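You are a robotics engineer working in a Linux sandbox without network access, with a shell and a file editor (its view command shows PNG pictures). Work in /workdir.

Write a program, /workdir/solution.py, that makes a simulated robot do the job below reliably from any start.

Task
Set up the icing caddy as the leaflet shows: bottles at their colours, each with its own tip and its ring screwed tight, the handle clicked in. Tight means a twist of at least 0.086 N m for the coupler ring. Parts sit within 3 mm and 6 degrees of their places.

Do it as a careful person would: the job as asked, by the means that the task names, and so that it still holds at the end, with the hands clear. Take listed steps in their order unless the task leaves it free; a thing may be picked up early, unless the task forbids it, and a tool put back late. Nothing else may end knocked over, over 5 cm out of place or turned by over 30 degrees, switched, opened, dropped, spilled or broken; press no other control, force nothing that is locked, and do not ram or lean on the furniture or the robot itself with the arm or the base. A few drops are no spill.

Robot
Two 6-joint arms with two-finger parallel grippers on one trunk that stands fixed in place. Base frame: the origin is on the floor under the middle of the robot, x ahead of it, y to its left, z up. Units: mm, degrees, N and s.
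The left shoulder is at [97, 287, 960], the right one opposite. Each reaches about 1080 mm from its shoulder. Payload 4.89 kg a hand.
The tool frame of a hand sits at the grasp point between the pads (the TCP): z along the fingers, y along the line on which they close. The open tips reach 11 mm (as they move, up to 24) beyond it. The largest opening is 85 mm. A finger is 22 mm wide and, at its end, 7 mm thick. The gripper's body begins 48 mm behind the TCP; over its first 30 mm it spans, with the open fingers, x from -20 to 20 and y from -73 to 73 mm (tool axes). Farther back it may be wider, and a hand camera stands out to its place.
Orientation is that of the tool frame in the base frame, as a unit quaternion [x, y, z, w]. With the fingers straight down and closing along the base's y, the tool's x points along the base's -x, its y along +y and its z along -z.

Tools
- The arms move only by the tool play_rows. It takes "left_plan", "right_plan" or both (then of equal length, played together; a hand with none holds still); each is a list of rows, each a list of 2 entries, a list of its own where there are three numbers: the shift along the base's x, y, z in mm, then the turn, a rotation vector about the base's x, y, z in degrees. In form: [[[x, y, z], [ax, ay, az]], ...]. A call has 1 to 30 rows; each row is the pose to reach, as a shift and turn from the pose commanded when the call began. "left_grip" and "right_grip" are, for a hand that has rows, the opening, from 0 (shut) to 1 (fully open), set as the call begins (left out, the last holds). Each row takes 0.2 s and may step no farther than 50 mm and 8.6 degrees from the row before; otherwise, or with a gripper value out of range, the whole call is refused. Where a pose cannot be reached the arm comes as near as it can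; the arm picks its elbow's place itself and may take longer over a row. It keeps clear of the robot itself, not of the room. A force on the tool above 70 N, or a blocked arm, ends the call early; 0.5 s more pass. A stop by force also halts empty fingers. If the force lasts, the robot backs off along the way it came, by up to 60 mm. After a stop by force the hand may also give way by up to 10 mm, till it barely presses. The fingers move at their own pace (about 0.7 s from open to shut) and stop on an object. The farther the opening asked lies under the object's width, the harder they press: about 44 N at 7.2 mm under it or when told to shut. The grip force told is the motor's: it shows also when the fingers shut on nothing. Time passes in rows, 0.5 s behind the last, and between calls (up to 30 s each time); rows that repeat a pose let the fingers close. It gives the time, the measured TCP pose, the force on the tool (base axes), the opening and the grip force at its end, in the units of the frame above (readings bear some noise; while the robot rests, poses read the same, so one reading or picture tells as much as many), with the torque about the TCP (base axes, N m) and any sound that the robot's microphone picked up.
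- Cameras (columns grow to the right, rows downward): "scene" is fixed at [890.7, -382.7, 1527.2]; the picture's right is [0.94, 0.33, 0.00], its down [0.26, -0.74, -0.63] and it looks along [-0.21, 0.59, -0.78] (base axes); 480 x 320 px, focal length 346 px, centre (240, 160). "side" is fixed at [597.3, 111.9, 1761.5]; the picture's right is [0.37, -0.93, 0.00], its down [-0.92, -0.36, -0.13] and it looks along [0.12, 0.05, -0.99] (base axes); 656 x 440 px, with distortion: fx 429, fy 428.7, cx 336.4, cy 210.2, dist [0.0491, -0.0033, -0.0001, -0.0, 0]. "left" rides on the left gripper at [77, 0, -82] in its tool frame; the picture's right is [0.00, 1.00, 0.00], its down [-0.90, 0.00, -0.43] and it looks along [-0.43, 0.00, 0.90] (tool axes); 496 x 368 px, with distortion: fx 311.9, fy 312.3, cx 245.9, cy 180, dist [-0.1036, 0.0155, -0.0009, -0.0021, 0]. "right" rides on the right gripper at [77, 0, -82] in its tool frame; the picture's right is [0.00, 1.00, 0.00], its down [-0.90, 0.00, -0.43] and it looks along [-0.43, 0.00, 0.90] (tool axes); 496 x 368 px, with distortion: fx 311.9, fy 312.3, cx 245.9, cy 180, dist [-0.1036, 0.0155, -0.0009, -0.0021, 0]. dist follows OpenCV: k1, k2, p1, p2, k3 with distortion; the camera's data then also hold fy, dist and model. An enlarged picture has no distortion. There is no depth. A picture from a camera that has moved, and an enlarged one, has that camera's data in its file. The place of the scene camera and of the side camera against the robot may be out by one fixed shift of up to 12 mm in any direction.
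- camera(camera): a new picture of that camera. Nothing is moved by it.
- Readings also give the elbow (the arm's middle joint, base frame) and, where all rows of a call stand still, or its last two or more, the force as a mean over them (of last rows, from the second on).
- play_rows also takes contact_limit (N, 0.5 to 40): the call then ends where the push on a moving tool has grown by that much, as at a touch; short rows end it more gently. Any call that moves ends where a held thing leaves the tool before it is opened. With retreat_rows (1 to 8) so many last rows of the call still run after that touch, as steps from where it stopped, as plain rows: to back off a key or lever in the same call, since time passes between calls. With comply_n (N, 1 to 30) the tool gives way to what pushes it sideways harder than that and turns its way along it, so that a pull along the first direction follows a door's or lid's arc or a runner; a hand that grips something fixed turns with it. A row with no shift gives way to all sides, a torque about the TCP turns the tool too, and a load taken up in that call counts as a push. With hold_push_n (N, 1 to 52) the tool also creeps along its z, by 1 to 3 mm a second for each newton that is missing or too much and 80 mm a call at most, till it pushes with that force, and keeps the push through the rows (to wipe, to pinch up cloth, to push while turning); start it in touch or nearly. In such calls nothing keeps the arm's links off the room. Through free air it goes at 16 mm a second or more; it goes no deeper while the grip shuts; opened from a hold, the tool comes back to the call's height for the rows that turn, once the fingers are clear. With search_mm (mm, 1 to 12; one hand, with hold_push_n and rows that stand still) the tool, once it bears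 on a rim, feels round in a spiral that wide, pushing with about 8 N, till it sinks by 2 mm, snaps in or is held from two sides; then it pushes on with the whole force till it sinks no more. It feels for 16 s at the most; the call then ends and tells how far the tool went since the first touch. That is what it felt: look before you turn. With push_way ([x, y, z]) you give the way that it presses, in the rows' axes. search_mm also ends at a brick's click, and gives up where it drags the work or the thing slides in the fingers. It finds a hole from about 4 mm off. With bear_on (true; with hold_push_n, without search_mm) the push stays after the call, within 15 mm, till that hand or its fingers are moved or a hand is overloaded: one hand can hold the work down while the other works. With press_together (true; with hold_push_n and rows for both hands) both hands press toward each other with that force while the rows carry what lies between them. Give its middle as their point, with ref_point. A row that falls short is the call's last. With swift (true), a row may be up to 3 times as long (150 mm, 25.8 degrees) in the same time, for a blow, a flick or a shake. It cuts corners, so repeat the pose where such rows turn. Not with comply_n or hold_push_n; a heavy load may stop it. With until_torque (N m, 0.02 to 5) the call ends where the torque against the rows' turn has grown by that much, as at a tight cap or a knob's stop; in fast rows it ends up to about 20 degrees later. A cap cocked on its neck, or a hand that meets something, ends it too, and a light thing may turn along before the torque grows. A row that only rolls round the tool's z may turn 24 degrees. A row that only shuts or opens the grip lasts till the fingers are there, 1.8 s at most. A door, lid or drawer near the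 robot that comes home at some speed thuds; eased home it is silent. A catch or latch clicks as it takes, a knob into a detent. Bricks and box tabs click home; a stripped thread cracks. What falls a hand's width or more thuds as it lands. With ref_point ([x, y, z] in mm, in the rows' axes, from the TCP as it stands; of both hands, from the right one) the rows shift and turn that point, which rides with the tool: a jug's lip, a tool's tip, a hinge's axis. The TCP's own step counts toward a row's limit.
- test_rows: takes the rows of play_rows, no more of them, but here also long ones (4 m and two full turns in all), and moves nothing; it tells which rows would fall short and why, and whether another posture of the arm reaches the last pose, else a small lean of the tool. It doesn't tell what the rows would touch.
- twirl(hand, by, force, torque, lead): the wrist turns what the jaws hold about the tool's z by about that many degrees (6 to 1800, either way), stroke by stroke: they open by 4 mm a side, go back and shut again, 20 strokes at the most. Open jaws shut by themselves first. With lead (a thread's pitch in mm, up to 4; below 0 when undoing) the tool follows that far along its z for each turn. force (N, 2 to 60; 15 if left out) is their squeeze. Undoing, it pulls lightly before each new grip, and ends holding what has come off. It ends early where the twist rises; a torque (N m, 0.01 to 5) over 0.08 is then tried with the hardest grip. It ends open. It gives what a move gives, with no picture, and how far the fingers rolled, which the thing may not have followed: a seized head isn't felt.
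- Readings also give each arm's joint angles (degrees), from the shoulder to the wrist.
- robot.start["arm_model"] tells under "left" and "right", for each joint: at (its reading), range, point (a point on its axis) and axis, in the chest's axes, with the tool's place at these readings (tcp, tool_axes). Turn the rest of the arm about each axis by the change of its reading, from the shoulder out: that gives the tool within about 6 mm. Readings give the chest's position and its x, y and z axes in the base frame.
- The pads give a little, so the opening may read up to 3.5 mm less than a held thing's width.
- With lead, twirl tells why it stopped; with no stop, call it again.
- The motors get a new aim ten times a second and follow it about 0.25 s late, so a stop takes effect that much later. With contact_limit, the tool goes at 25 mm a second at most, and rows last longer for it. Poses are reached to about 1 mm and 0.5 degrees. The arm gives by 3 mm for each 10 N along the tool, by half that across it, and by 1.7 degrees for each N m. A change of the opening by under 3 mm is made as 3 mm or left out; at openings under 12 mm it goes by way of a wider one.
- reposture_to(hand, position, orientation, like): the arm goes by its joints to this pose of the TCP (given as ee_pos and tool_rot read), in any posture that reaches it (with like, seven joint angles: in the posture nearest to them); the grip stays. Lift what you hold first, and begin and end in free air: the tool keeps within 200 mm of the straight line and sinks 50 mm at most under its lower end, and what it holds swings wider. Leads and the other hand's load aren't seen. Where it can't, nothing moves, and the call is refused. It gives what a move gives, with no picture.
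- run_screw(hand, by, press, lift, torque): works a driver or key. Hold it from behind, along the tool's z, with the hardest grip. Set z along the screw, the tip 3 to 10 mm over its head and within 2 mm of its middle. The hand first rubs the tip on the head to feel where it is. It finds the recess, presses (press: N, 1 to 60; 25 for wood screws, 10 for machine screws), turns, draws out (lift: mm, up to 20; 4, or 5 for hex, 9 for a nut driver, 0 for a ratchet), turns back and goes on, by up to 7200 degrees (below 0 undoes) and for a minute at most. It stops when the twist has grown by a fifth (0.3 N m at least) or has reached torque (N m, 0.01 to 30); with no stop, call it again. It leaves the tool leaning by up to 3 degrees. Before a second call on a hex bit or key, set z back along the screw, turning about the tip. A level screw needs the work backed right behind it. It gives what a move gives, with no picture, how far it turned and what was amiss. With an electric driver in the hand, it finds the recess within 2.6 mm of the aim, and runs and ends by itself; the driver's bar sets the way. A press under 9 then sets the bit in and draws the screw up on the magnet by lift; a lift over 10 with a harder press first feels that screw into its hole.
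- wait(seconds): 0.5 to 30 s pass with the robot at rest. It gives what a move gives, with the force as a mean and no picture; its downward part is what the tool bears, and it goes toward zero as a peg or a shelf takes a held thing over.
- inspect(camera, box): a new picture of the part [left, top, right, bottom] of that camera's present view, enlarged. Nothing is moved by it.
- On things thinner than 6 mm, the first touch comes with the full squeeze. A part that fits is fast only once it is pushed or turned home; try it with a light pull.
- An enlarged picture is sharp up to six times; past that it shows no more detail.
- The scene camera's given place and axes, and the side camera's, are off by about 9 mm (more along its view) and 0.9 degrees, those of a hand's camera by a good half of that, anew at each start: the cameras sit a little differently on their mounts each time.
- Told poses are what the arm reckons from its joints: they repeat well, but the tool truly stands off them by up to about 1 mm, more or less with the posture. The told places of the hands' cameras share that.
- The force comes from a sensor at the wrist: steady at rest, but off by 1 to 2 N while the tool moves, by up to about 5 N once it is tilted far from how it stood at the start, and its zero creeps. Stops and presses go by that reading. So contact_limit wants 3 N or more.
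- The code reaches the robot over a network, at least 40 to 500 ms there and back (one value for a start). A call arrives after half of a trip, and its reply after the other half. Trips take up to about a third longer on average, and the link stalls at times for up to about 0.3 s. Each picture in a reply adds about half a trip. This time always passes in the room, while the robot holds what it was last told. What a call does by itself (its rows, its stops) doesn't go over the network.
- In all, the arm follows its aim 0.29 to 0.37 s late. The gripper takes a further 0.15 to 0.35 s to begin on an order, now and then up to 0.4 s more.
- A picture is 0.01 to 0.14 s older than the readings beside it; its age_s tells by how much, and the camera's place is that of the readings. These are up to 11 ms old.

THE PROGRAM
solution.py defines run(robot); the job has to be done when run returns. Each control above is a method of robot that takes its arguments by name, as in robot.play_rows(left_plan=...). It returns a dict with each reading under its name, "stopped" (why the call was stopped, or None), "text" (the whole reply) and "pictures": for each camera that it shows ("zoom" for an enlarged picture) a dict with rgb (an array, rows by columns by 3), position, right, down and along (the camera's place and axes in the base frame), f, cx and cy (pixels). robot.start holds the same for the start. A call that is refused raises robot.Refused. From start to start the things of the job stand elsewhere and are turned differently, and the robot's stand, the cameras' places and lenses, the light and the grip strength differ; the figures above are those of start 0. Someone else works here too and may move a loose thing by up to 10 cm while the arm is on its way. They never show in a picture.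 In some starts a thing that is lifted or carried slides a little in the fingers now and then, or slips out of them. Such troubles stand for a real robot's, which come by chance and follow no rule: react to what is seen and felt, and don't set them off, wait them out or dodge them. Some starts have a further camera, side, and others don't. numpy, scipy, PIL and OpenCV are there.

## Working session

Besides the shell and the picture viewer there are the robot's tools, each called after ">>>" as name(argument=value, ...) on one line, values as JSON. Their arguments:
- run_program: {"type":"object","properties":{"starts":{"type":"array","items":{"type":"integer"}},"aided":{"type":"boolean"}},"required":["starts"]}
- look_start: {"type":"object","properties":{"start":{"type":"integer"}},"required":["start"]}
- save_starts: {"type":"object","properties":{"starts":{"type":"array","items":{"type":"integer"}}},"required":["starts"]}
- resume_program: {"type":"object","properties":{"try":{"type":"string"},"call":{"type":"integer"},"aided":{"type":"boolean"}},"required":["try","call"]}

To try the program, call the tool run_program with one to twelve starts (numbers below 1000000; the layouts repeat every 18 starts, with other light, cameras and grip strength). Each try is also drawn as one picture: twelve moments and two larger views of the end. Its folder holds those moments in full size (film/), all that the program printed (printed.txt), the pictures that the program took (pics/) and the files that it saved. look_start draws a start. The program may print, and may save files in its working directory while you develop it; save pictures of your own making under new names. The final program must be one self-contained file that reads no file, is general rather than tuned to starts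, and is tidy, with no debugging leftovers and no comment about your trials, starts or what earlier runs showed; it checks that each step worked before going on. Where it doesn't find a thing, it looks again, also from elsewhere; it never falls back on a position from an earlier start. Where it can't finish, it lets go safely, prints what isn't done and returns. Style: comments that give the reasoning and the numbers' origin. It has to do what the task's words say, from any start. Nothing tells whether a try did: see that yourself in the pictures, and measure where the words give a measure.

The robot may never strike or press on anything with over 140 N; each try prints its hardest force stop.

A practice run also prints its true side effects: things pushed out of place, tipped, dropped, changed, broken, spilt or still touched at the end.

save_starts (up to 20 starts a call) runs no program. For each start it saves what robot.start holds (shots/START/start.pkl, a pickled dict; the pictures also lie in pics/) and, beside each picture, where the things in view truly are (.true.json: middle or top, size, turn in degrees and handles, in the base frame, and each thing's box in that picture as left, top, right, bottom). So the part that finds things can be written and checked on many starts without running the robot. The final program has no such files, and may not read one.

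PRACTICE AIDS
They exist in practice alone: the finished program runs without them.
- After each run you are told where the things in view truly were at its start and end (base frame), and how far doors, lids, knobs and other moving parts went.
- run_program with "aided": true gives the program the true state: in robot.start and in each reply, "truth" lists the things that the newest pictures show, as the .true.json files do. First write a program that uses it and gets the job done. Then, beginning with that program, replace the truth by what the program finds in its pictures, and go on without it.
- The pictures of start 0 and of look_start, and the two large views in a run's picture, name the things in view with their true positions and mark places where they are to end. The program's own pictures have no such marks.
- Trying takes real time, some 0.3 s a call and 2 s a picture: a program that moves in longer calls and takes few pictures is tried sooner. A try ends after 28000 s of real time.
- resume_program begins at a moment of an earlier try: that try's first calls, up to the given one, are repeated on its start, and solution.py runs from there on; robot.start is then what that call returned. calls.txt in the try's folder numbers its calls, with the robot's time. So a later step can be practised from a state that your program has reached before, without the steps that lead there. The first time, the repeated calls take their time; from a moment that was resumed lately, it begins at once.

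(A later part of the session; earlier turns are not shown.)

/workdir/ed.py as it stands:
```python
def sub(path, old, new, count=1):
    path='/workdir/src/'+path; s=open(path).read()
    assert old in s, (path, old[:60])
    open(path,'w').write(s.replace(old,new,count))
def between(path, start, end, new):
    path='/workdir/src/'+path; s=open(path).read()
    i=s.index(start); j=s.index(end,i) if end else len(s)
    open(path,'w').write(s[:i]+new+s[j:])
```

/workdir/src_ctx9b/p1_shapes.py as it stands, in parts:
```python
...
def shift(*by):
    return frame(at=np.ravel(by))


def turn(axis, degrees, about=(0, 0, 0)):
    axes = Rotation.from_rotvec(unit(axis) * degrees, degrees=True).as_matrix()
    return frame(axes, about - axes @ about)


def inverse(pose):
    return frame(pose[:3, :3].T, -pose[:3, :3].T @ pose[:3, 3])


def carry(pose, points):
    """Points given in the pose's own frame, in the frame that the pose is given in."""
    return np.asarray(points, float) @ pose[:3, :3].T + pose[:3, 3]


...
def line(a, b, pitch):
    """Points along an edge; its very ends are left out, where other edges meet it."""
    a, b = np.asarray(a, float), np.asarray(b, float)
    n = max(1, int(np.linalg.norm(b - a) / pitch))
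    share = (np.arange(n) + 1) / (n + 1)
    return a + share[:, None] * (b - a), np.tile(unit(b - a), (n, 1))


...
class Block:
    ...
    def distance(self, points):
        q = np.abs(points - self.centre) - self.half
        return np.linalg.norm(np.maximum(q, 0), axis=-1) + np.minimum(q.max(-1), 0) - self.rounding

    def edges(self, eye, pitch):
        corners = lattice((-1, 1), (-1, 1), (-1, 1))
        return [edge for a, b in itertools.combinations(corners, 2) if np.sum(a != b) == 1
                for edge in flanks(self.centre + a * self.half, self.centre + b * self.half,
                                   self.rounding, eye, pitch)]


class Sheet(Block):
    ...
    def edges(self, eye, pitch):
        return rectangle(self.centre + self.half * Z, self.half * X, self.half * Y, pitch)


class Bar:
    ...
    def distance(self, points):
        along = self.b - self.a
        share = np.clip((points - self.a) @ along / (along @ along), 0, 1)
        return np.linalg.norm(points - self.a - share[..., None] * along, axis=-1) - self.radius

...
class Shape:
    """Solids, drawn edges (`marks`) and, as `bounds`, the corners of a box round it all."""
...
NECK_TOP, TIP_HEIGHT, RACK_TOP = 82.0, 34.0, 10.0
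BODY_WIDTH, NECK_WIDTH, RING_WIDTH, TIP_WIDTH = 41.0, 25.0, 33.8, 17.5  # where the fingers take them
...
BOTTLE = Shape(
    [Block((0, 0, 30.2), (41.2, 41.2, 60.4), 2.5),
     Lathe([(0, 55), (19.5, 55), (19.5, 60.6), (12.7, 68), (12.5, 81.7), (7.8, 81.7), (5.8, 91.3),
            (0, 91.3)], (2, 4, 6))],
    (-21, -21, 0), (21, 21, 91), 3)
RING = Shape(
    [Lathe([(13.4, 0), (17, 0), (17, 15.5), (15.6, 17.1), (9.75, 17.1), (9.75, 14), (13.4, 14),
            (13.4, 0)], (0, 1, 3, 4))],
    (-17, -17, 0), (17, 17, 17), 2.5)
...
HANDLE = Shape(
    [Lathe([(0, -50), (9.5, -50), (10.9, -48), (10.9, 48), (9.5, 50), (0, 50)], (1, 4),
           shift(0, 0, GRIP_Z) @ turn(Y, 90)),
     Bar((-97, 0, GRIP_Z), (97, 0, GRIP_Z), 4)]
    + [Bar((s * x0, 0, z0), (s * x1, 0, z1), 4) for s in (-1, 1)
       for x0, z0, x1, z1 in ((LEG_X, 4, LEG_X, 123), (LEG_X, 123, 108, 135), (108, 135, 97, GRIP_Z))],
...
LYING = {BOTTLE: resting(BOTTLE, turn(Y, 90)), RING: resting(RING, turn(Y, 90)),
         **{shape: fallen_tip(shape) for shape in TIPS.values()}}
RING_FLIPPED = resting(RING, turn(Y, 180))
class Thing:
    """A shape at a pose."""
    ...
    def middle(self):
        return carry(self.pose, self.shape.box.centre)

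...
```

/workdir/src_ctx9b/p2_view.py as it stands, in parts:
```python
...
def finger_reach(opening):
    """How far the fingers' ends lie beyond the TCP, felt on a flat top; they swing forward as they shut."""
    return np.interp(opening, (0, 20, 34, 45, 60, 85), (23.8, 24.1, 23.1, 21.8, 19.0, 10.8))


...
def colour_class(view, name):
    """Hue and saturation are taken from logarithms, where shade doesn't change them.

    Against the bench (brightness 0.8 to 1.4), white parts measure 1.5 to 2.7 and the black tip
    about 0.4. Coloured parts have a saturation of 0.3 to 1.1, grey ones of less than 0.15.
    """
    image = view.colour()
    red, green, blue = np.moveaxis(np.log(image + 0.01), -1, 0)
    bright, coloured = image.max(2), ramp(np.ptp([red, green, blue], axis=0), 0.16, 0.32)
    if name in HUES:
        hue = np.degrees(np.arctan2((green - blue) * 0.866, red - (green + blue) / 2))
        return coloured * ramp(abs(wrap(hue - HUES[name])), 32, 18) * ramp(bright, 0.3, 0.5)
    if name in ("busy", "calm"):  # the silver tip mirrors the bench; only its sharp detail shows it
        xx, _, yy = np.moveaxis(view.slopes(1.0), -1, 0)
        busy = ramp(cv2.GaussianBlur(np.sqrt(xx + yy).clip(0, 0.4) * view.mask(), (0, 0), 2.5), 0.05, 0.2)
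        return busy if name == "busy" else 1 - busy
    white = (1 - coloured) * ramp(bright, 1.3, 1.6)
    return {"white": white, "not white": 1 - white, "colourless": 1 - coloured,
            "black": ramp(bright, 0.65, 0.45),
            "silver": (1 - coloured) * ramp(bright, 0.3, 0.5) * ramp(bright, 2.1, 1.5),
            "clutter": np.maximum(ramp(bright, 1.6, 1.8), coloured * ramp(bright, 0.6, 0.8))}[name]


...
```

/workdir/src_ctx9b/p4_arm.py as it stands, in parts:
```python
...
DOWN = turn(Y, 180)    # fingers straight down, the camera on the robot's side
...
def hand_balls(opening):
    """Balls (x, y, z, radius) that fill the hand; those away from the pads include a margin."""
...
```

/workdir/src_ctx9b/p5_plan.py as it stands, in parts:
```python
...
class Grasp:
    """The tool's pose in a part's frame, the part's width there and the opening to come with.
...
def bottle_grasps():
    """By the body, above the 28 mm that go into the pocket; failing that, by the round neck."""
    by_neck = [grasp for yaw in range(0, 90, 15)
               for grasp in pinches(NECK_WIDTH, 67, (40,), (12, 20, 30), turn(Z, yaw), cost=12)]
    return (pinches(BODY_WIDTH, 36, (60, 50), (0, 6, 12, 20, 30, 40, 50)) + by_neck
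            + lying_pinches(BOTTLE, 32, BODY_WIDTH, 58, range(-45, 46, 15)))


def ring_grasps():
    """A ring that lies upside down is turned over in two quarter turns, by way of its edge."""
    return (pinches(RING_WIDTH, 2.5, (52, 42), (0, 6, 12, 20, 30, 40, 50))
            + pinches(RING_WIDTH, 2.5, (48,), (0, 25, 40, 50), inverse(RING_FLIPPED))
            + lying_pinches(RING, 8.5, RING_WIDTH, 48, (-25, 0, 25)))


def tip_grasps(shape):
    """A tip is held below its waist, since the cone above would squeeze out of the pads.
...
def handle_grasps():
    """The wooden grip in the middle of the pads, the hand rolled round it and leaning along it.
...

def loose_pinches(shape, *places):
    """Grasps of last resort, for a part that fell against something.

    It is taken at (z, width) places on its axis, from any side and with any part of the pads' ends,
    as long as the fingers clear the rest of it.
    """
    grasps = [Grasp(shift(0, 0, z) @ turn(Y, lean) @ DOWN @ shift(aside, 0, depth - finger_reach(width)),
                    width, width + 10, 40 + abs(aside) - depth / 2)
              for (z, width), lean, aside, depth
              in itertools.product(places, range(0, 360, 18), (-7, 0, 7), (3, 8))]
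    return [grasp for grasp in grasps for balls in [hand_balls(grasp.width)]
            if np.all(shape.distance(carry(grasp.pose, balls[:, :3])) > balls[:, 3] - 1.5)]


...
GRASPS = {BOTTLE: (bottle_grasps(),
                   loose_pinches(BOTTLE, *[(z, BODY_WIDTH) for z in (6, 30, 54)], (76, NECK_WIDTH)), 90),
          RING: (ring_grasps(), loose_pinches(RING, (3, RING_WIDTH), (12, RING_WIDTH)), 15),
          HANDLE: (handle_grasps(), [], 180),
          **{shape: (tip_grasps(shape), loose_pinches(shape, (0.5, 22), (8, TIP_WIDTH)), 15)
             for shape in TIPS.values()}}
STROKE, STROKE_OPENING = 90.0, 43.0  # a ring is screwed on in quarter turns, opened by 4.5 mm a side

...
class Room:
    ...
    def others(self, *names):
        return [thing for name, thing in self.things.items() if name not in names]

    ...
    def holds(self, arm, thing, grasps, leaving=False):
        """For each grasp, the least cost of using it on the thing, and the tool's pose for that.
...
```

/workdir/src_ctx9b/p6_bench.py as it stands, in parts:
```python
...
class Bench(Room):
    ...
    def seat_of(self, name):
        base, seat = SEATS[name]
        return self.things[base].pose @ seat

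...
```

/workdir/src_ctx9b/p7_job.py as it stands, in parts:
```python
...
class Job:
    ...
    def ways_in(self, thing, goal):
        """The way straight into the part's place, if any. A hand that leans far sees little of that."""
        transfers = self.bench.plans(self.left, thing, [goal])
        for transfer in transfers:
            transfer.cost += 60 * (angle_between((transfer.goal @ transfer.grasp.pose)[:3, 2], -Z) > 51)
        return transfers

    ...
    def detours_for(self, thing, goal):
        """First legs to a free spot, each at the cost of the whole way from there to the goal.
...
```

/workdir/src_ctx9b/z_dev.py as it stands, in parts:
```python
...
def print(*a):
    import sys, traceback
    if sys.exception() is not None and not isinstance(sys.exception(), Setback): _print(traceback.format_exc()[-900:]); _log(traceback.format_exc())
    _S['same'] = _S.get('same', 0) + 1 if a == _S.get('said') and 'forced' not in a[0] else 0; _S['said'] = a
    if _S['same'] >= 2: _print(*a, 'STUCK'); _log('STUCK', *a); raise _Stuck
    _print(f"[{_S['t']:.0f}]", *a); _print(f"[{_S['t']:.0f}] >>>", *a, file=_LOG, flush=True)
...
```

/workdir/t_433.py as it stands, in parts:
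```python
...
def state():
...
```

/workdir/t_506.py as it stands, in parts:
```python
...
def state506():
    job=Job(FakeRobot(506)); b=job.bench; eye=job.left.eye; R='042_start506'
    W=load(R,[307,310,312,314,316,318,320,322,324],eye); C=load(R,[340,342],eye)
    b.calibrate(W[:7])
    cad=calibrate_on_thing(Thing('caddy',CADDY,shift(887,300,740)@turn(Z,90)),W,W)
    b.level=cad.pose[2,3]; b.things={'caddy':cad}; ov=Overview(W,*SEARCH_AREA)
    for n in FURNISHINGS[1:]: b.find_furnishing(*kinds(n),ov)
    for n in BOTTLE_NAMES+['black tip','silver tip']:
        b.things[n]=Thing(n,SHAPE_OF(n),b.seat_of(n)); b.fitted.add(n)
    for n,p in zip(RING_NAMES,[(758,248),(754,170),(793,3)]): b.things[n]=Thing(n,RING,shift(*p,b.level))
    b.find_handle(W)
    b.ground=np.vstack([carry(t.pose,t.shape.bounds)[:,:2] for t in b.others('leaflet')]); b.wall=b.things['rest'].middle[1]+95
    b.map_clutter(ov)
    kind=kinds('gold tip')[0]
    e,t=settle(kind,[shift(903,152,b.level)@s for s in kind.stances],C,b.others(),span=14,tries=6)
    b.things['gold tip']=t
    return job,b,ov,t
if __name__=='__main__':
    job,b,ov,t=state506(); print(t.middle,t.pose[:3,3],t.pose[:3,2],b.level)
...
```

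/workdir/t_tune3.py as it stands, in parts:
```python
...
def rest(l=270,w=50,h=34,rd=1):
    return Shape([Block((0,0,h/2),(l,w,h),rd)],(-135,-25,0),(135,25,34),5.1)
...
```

View /workdir/v/a.png

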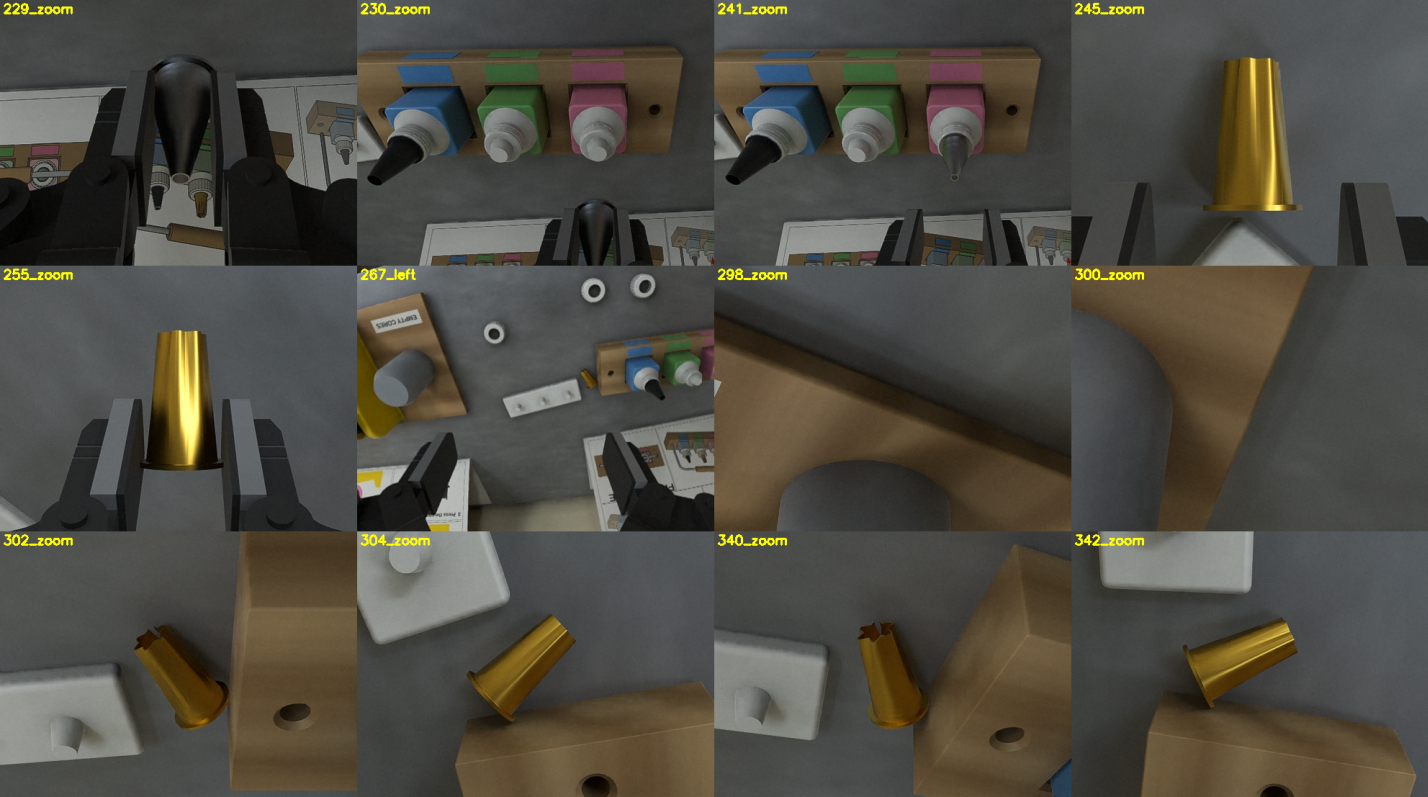

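```bash
cd /workdir && sed -n '/^TIP_HEIGHT\|^TIP_WIDTH\|^def tip_shape\|^TIPS\|^LYING\|^def resting/,+7p' src/p1_shapes.py | head -70; grep -n "^class Shape" -A32 src/p1_shapes.py; grep -n "def finger_reach" -A5 src/*.py; grep -n "^def fit_held_part" -A28 src/p2_view.py
cat > t_rest.py <<'E'
from t_506 import *
from multiprocessing import Pool
S=[state(),state506()]
def sample(k):
    rng=np.random.default_rng(k); job,b,ov,_=S[k%2]
    what=WHAT[k//2%len(WHAT)]; name,stance=what
    shape=SHAPE_OF(name); st={'lying':LYING[shape],'up':np.eye(4),'flip':RING_FLIPPED}[stance]
    saved=dict(b.things); b.things.pop('gold tip',None); b.things.pop(name,None)
    if 'bottle' in name:
        for n in ('black tip','silver tip'): b.things.pop(n)
    if name=='silver tip': pass
    try:
        for _ in range(2000):
            obs=b.things[rng.choice(['caddy','caddy','caddy','rack','rest','leaflet'])]
            pose=shift(rng.uniform(650,1000),rng.uniform(-120,560),b.level)@turn(Z,rng.uniform(0,360))@st
            pts=carry(pose,shape.edges(1000*X)[0]); g=obs.distance(pts).min()
            if not 0<g<25: continue
            for _ in range(4):
                p=pts[obs.distance(pts).argmin()]; grad=np.array([obs.distance((p+.2*e)[None])[0]-obs.distance((p-.2*e)[None])[0] for e in (X,Y)]+[0])/.4
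                if np.linalg.norm(grad)<.3: break
                pose=shift(-grad/np.linalg.norm(grad)**2*g)@pose; pts=carry(pose,shape.edges(1000*X)[0]); g=obs.distance(pts).min()
            if abs(g)<.3 and min(o.distance(pts).min() for o in b.others())>-.3 and pts[:,1].max()<b.things['rest'].middle[1] and pts[:,0].max()<1010: break
        t=b.things[name]=Thing(name,shape,pose)
        ok=any(np.isfinite(b.holds(a,t,g)[0]).any() for a in (job.left,job.right) for g in GRASPS[shape][:2])
        if ok and FULL: ok=bool(job.detours_for(t,b.seat_of(name)) or job.ways_in(t,b.seat_of(name)))
        return name,stance,obs.name,ok,t.middle.round(),round(float(np.degrees(np.arctan2(*pose[1::-1,2])))),k
    finally: b.things=saved
WHAT=[('gold tip','lying'),('silver tip','lying'),('gold tip','up'),('pink ring','up'),('pink ring','flip'),('pink ring','lying'),('green bottle','up'),('green bottle','lying')]
FULL='full' in sys.argv
if __name__=='__main__':
    with Pool(4) as p: R=p.map(sample,range(int(sys.argv[1])))
    pickle.dump(R,open('data/rest.pkl','wb'))
    for w in WHAT:
        print(*w,'|',' '.join(f"{o} {sum(r[3] for r in R if r[:2]==w and r[2]==o)}/{sum(1 for r in R if r[:2]==w and r[2]==o)}" for o in ('caddy','rack','rest','leaflet')))
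E
time python t_rest.py 960
```

```text
TIPS = {name: Shape(
    [Lathe([(0, 0), (8.2, 0), (11.25, 0), (11.25, 1), (9.2, 1), (8.15, 12.8), (nose, 34.2), (0, 34.2)],
           (1, 2, 3, 4, 6))],
    (-11, -11, 0), (11, 11, 34), 2) for name, nose in (("silver", 2.0), ("gold", 5.7), ("black", 4.0))}
RACK = Shape(
    [Block((0, 0, 5), (150, 47.4, 10), 2.3)]
    + [Lathe([(0, 9), (6.6, 9), (4.5, 22), (0, 22)], (2,), shift(x, 0, 0)) for x in (-50, 0, 50)],
    (-75, -24, 0), (75, 24, 22), 4)
def resting(shape, attitude):
    """The shape turned as in that pose, its middle over the origin and its lowest point on the ground."""
    pose = frame(attitude[:3, :3]) @ shift(-shape.box.centre)
    outline = carry(pose, shape.edges(carry(inverse(pose), 1e5 * Y))[0])
    return shift(0, 0, -outline[:, 2].min()) @ pose


def fallen_tip(shape):
LYING = {BOTTLE: resting(BOTTLE, turn(Y, 90)), RING: resting(RING, turn(Y, 90)),
         **{shape: fallen_tip(shape) for shape in TIPS.values()}}
RING_FLIPPED = resting(RING, turn(Y, 180))


class Thing:
    """A shape at a pose."""

178:class Shape:
179-    """Solids, drawn edges (`marks`) and, as `bounds`, the corners of a box round it all."""
180-
181-    def __init__(self, solids, low, high, pitch, marks=()):
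182-        self.solids, self.pitch, self.marks = solids, pitch, list(marks)
183-        self.box = Block(np.add(low, high) / 2, np.subtract(high, low))
184-        self.bounds = lattice(*zip(low, high))
185-
186-    def distance(self, points, exact_within=25):
187-        """Farther off than `exact_within`, the distance to the box will do and is much cheaper."""
188-        result = self.box.distance(points)
189-        near = result < exact_within
190-        if near.any() and self.solids:
191-            result[near] = np.min([solid.distance(points[near]) for solid in self.solids], 0)
192-        return result
193-
194-    def edges(self, eye):
195-        found = self.marks + [edge for solid in self.solids for edge in solid.edges(eye, self.pitch)]
196-        return np.vstack([p for p, _ in found]), np.vstack([t for _, t in found])
197-
198-
199-# The parts' dimensions, measured in enlarged pictures. Each frame's origin is under the part's middle.
200-POCKET_X = {"pink": 66.0, "green": 0.0, "blue": -66.0}  # caddy: x along it, y to the colour labels
201-CADDY_TOP, POCKET_FLOOR, LABEL_Y = 40.0, 12.0, 33.0
202-LEG_X, LEG_DEPTH = 113.0, 20.0      # the handle's legs and the caddy's holes for them
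203-GRIP_Z, REST_FLOOR = 140.0, 4.0     # the wooden grip over the legs' ends; the ends in the rest
204-NECK_TOP, TIP_HEIGHT, RACK_TOP = 82.0, 34.0, 10.0
205-BODY_WIDTH, NECK_WIDTH, RING_WIDTH, TIP_WIDTH = 41.0, 25.0, 33.8, 17.5  # where the fingers take them
206-RING_STARTS, RING_HOME = 75.0, 69.0  # the ring's lower edge on the bottle: two turns apart
207-THREAD_PITCH = 3.0
208-TIP_OF = {"pink": "silver", "green": "gold", "blue": "black"}  # the leaflet's step 3
209-
210-CADDY = Shape(
src/p2_view.py:10:def finger_reach(opening):
src/p2_view.py-11-    """How far the fingers' ends lie beyond the TCP, felt on a flat top; they swing forward as they shut."""
src/p2_view.py-12-    return np.interp(opening, (0, 20, 34, 45, 60, 85), (23.8, 24.1, 23.1, 21.8, 19.0, 10.8))
src/p2_view.py-13-
src/p2_view.py-14-
src/p2_view.py-15-def finger_parts(opening):
313:def fit_held_part(held, view):
314-    """Between flat pads a part can only slide along them and swing about their line.
315-
316-    A single picture tells little along its line of sight, so each further freedom is believed only
317-    if it makes the outline fit clearly better.
318-    """
319-    y, views, sags = view.tool[:3, 1], [view], np.arange(-12, 18.1)
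320-    down, across = unit(y * y[2] - Z), np.cross(y, unit(held.middle - view.pose[:3, 3]))
321-    sag = sags[np.argmax(matches(held, views, (), sags[:, None] * down, slack=0.6) - 0.003 * abs(sags))]
322-    sagged = fit(held.at(shift(sag * down) @ held.pose), views, [(False, down)], reach=1.5)
323-    options = [(0, held), (0.04, sagged), (0.14, fit(sagged, views, [(False, across), (True, y)]))]
324-    return max(options, key=lambda option: match(option[1], views) - option[0])[1]
325-
326-
327-def fit_held_handle(handle, whole, close):
328-    """The handle can also roll. Its grip tells the slide; the `close` view of a leg, the roll and swing.
329-
330-    Long edges don't tell where they end, so the grip's rim has a vote of its own, and a leg is taken
331-    to end where its flanks are seen up to there but not beyond.
332-    """
333-    x, y, z = whole.tool[:3, :3].T
334-    slides = lattice(np.arange(-12, 12.1, 0.5), np.arange(-9, 15.1, 1.5)) @ np.array([x, z])
335-    scores = sum(matches(Thing("part", shape, handle.pose), [whole], [handle], slides, slack=0.4)
336-                 for shape in (HANDLE, GRIP_RIMS)) - 0.003 * np.linalg.norm(slides, axis=1)
337-    pose = shift(slides[scores.argmax()]) @ handle.pose
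338-    along, rim = pose[:3, 0], carry(pose, (50 * np.sign(pose[:3, 0] @ x), 0, GRIP_Z))
339-
340-    def rating(pose, slack):
341-        last, beyond = matches(Thing("feet", FEET, pose), [close], (), np.outer((0, -20), pose[:3, 2]), slack)
gold tip lying | caddy 47/88 rack 10/20 rest 7/12 leaflet 0/0
silver tip lying | caddy 47/83 rack 13/17 rest 8/20 leaflet 0/0
gold tip up | caddy 48/75 rack 27/29 rest 12/16 leaflet 0/0
pink ring up | caddy 95/98 rack 16/16 rest 5/6 leaflet 0/0
pink ring flip | caddy 90/91 rack 15/15 rest 14/14 leaflet 0/0
pink ring lying | caddy 51/101 rack 11/11 rest 4/8 leaflet 0/0
green bottle up | caddy 92/92 rack 17/17 rest 11/11 leaflet 0/0
green bottle lying | caddy 83/92 rack 8/8 rest 15/20 leaflet 0/0
real	0m48.985s
user	1m18.558s
sys	0m0.755s
```

```bash
cd /workdir && python - <<'E'
from ed import *
between('p5_plan.py','def loose_pinches(shape, *places):','STROKE, STROKE_OPENING =','''def loose_pinches(shape, waists, chords=()):
    """Grasps of last resort, for a part that fell against something.

    It is taken across its axis at one of the `waists` (z, width), or by the two ends (y, z) of one of
    the `chords` through it. Rubber pads hold a chord that is 15 degrees off their line. They come from
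    any side and use any part of their ends, as long as the fingers clear the rest of the part.
    """
    lines = [(((-width / 2, z), (width / 2, z)), 0) for z, width in waists]
    grasps = []
    for chord, skew in lines + list(itertools.product(chords, (-15, 0, 15))):
        ends = np.c_[np.zeros(2), chord]
        _, dy, dz = ends[1] - ends[0]
        between_ends = shift(ends.mean(0)) @ turn(X, np.degrees(np.arctan2(dz, dy)) + skew)
        width = np.hypot(dy, dz) * np.cos(np.radians(skew))
        balls, reach = hand_balls(width), finger_reach(width)
        for lean, aside, depth in itertools.product(range(0, 360, 18), (-8, -4, 0, 4, 8), (3, 8)):
            pose = between_ends @ turn(Y, lean) @ DOWN @ shift(aside, 0, depth - reach)
            x, _, z = carry(inverse(pose), ends).T
            if (abs(x).max() < 9.5 and z.max() < reach - 2
                    and np.all(shape.distance(carry(pose, balls[:, :3])) > balls[:, 3] - 1.5)):
                grasps.append(Grasp(pose, width, width + 10, 40 + abs(x).max() - depth / 2 + abs(dz) / 10))
    return grasps


# For each shape: its usual grasps, those of last resort, and a turn about its z that leaves it the same.
GRASPS = {
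    BOTTLE: (bottle_grasps(),
             loose_pinches(BOTTLE, [(z, BODY_WIDTH) for z in (6, 30, 54)] + [(76, NECK_WIDTH)]), 90),
    RING: (ring_grasps(),
           loose_pinches(RING, [(3, RING_WIDTH), (12, RING_WIDTH)], [((15, 0), (15, 17))]), 15),
    HANDLE: (handle_grasps(), [], 180),
    **{TIPS[name]: (tip_grasps(TIPS[name]),
                    loose_pinches(TIPS[name], [(0.5, 22), (8, TIP_WIDTH)],
                                  [((y, 0), (nose, TIP_HEIGHT)) for y in (-11, nose)]), 15)
       for name, nose in NOSES.items()}}
''')
sub('p1_shapes.py','''for name, nose in (("silver", 2.0), ("gold", 5.7), ("black", 4.0))}''','''for name, nose in NOSES.items()}''')
sub('p1_shapes.py','''TIPS = {name: Shape(''','''NOSES = {"silver": 2.0, "gold": 5.7, "black": 4.0}  # each tip's radius at its narrow end
TIPS = {name: Shape(''')
E
grep -n -B3 -A3 "^STROKE, STROKE_OP" src/p5_plan.py; python - <<'E'
import os,time; os.chdir('/workdir'); t=time.time()
from dev import *
print(time.time()-t,[(len(a),len(b)) for a,b,c in GRASPS.values()])
E
python t_506.py | sed -n 4,5p; time python t_rest.py 960
```

```text
118-                    loose_pinches(TIPS[name], [(0.5, 22), (8, TIP_WIDTH)],
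119-                                  [((y, 0), (nose, TIP_HEIGHT)) for y in (-11, nose)]), 15)
120-       for name, nose in NOSES.items()}}
121:STROKE, STROKE_OPENING = 90.0, 43.0  # a ring is screwed on in quarter turns, opened by 4.5 mm a side
122-
123-
124-class Transfer:
1.136530876159668 [(76, 662), (39, 625), (77, 0), (126, 876), (126, 860), (126, 876)]
without None left [0, 7]
without None right [0, 0]
gold tip lying | caddy 64/88 rack 18/20 rest 7/12 leaflet 0/0
silver tip lying | caddy 49/83 rack 13/17 rest 8/20 leaflet 0/0
gold tip up | caddy 60/75 rack 27/29 rest 13/16 leaflet 0/0
pink ring up | caddy 95/98 rack 16/16 rest 5/6 leaflet 0/0
pink ring flip | caddy 90/91 rack 15/15 rest 14/14 leaflet 0/0
pink ring lying | caddy 96/101 rack 11/11 rest 8/8 leaflet 0/0
green bottle up | caddy 92/92 rack 17/17 rest 11/11 leaflet 0/0
green bottle lying | caddy 83/92 rack 8/8 rest 15/20 leaflet 0/0
real	1m15.684s
user	2m10.190s
sys	0m0.775s
```

```bash
cd /workdir && ls && wc -l src/* solution.py && diff <(cat src_ctx9b/p5_plan.py) src/p5_plan.py; diff src_ctx9b/p1_shapes.py src/p1_shapes.py; cat build.sh
```

```text
build.sh
data
dev.py
dm.py
dv.py
ed.py
lib0.py
log.txt
marg.py
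mkclose.py
mv.py
pics
runs
shots
slips.py
sol_023.py
sol_038.py
sol_039.py
sol_042.py
solution.py
src
src_ctx3
src_ctx4
src_ctx5
src_ctx6
src_ctx7
src_ctx8
src_ctx8b
src_ctx9
src_ctx9b
st.py
start0
t_433.py
t_433b.py
t_433c.py
t_506.py
t_any.py
t_any2.py
t_cal.py
t_cases.py
t_close.py
t_clut.py
t_col.py
t_far.py
t_find.py
t_find2.py
t_foot.py
t_fore.py
t_fore2.py
t_h0.py
t_h1.py
t_h2.py
t_h3.py
t_h4.py
t_h5.py
t_h6.py
t_hand.py
t_hcases.py
t_ident.py
t_ident2.py
t_ident3.py
t_ident4.py
t_ident5.py
t_ident6.py
t_ident7.py
t_kin.py
t_lean.py
t_lean2.py
t_lean3.py
t_m.py
t_mem.py
t_plan.py
t_refit.py
t_refit2.py
t_reg.py
t_rest.py
t_seat.py
t_show.py
t_stand.py
t_stray.py
t_sv.py
t_tune1.py
t_tune2.py
t_tune3.py
t_tune4.py
t_vis.py
t_wide.py
t_x.py
tips.py
tools_montage.py
tune.py
v
   295 src/p1_shapes.py
   384 src/p2_view.py
   268 src/p3_find.py
   164 src/p4_arm.py
   319 src/p5_plan.py
   343 src/p6_bench.py
   348 src/p7_job.py
    39 src/y_collect.txt
   182 src/z_dev.py
  2106 solution.py
  4448 total
86c86
< def loose_pinches(shape, *places):
---
> def loose_pinches(shape, waists, chords=()):
89,90c89,91
<     It is taken at (z, width) places on its axis, from any side and with any part of the pads' ends,
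<     as long as the fingers clear the rest of it.
---
>     It is taken across its axis at one of the `waists` (z, width), or by the two ends (y, z) of one of
>     the `chords` through it. Rubber pads hold a chord that is 15 degrees off their line. They come from
>     any side and use any part of their ends, as long as the fingers clear the rest of the part.
92,97c93,107
<     grasps = [Grasp(shift(0, 0, z) @ turn(Y, lean) @ DOWN @ shift(aside, 0, depth - finger_reach(width)),
<                     width, width + 10, 40 + abs(aside) - depth / 2)
<               for (z, width), lean, aside, depth
<               in itertools.product(places, range(0, 360, 18), (-7, 0, 7), (3, 8))]
<     return [grasp for grasp in grasps for balls in [hand_balls(grasp.width)]
<             if np.all(shape.distance(carry(grasp.pose, balls[:, :3])) > balls[:, 3] - 1.5)]
---
>     lines = [(((-width / 2, z), (width / 2, z)), 0) for z, width in waists]
>     grasps = []
>     for chord, skew in lines + list(itertools.product(chords, (-15, 0, 15))):
>         ends = np.c_[np.zeros(2), chord]
>         _, dy, dz = ends[1] - ends[0]
>         between_ends = shift(ends.mean(0)) @ turn(X, np.degrees(np.arctan2(dz, dy)) + skew)
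>         width = np.hypot(dy, dz) * np.cos(np.radians(skew))
>         balls, reach = hand_balls(width), finger_reach(width)
>         for lean, aside, depth in itertools.product(range(0, 360, 18), (-8, -4, 0, 4, 8), (3, 8)):
>             pose = between_ends @ turn(Y, lean) @ DOWN @ shift(aside, 0, depth - reach)
>             x, _, z = carry(inverse(pose), ends).T
>             if (abs(x).max() < 9.5 and z.max() < reach - 2
>                     and np.all(shape.distance(carry(pose, balls[:, :3])) > balls[:, 3] - 1.5)):
>                 grasps.append(Grasp(pose, width, width + 10, 40 + abs(x).max() - depth / 2 + abs(dz) / 10))
>     return grasps
101,106c111,120
< GRASPS = {BOTTLE: (bottle_grasps(),
<                    loose_pinches(BOTTLE, *[(z, BODY_WIDTH) for z in (6, 30, 54)], (76, NECK_WIDTH)), 90),
<           RING: (ring_grasps(), loose_pinches(RING, (3, RING_WIDTH), (12, RING_WIDTH)), 15),
<           HANDLE: (handle_grasps(), [], 180),
<           **{shape: (tip_grasps(shape), loose_pinches(shape, (0.5, 22), (8, TIP_WIDTH)), 15)
<              for shape in TIPS.values()}}
---
> GRASPS = {
>     BOTTLE: (bottle_grasps(),
>              loose_pinches(BOTTLE, [(z, BODY_WIDTH) for z in (6, 30, 54)] + [(76, NECK_WIDTH)]), 90),
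>     RING: (ring_grasps(),
>            loose_pinches(RING, [(3, RING_WIDTH), (12, RING_WIDTH)], [((15, 0), (15, 17))]), 15),
>     HANDLE: (handle_grasps(), [], 180),
>     **{TIPS[name]: (tip_grasps(TIPS[name]),
>                     loose_pinches(TIPS[name], [(0.5, 22), (8, TIP_WIDTH)],
>                                   [((y, 0), (nose, TIP_HEIGHT)) for y in (-11, nose)]), 15)
>        for name, nose in NOSES.items()}}
227a228
> NOSES = {"silver": 2.0, "gold": 5.7, "black": 4.0}  # each tip's radius at its narrow end
231c232
<     (-11, -11, 0), (11, 11, 34), 2) for name, nose in (("silver", 2.0), ("gold", 5.7), ("black", 4.0))}
---
>     (-11, -11, 0), (11, 11, 34), 2) for name, nose in NOSES.items()}
#!/bin/bash
# build.sh [final | "{'tip':1}"]
cd /workdir
python - "$1" <<'PY'
import glob,sys
parts=[open(f).read().strip('\n') for f in sorted(glob.glob('src/p*.py'))]
text='\n\n\n'.join(parts)+'\n'
if sys.argv[1]!='final': text+=open('src/z_dev.py').read().replace('{}#DROP',sys.argv[1] or '{}')
open('solution.py','w').write(text)
PY
python -c "import runpy; runpy.run_path('solution.py')" && wc -l solution.py
```

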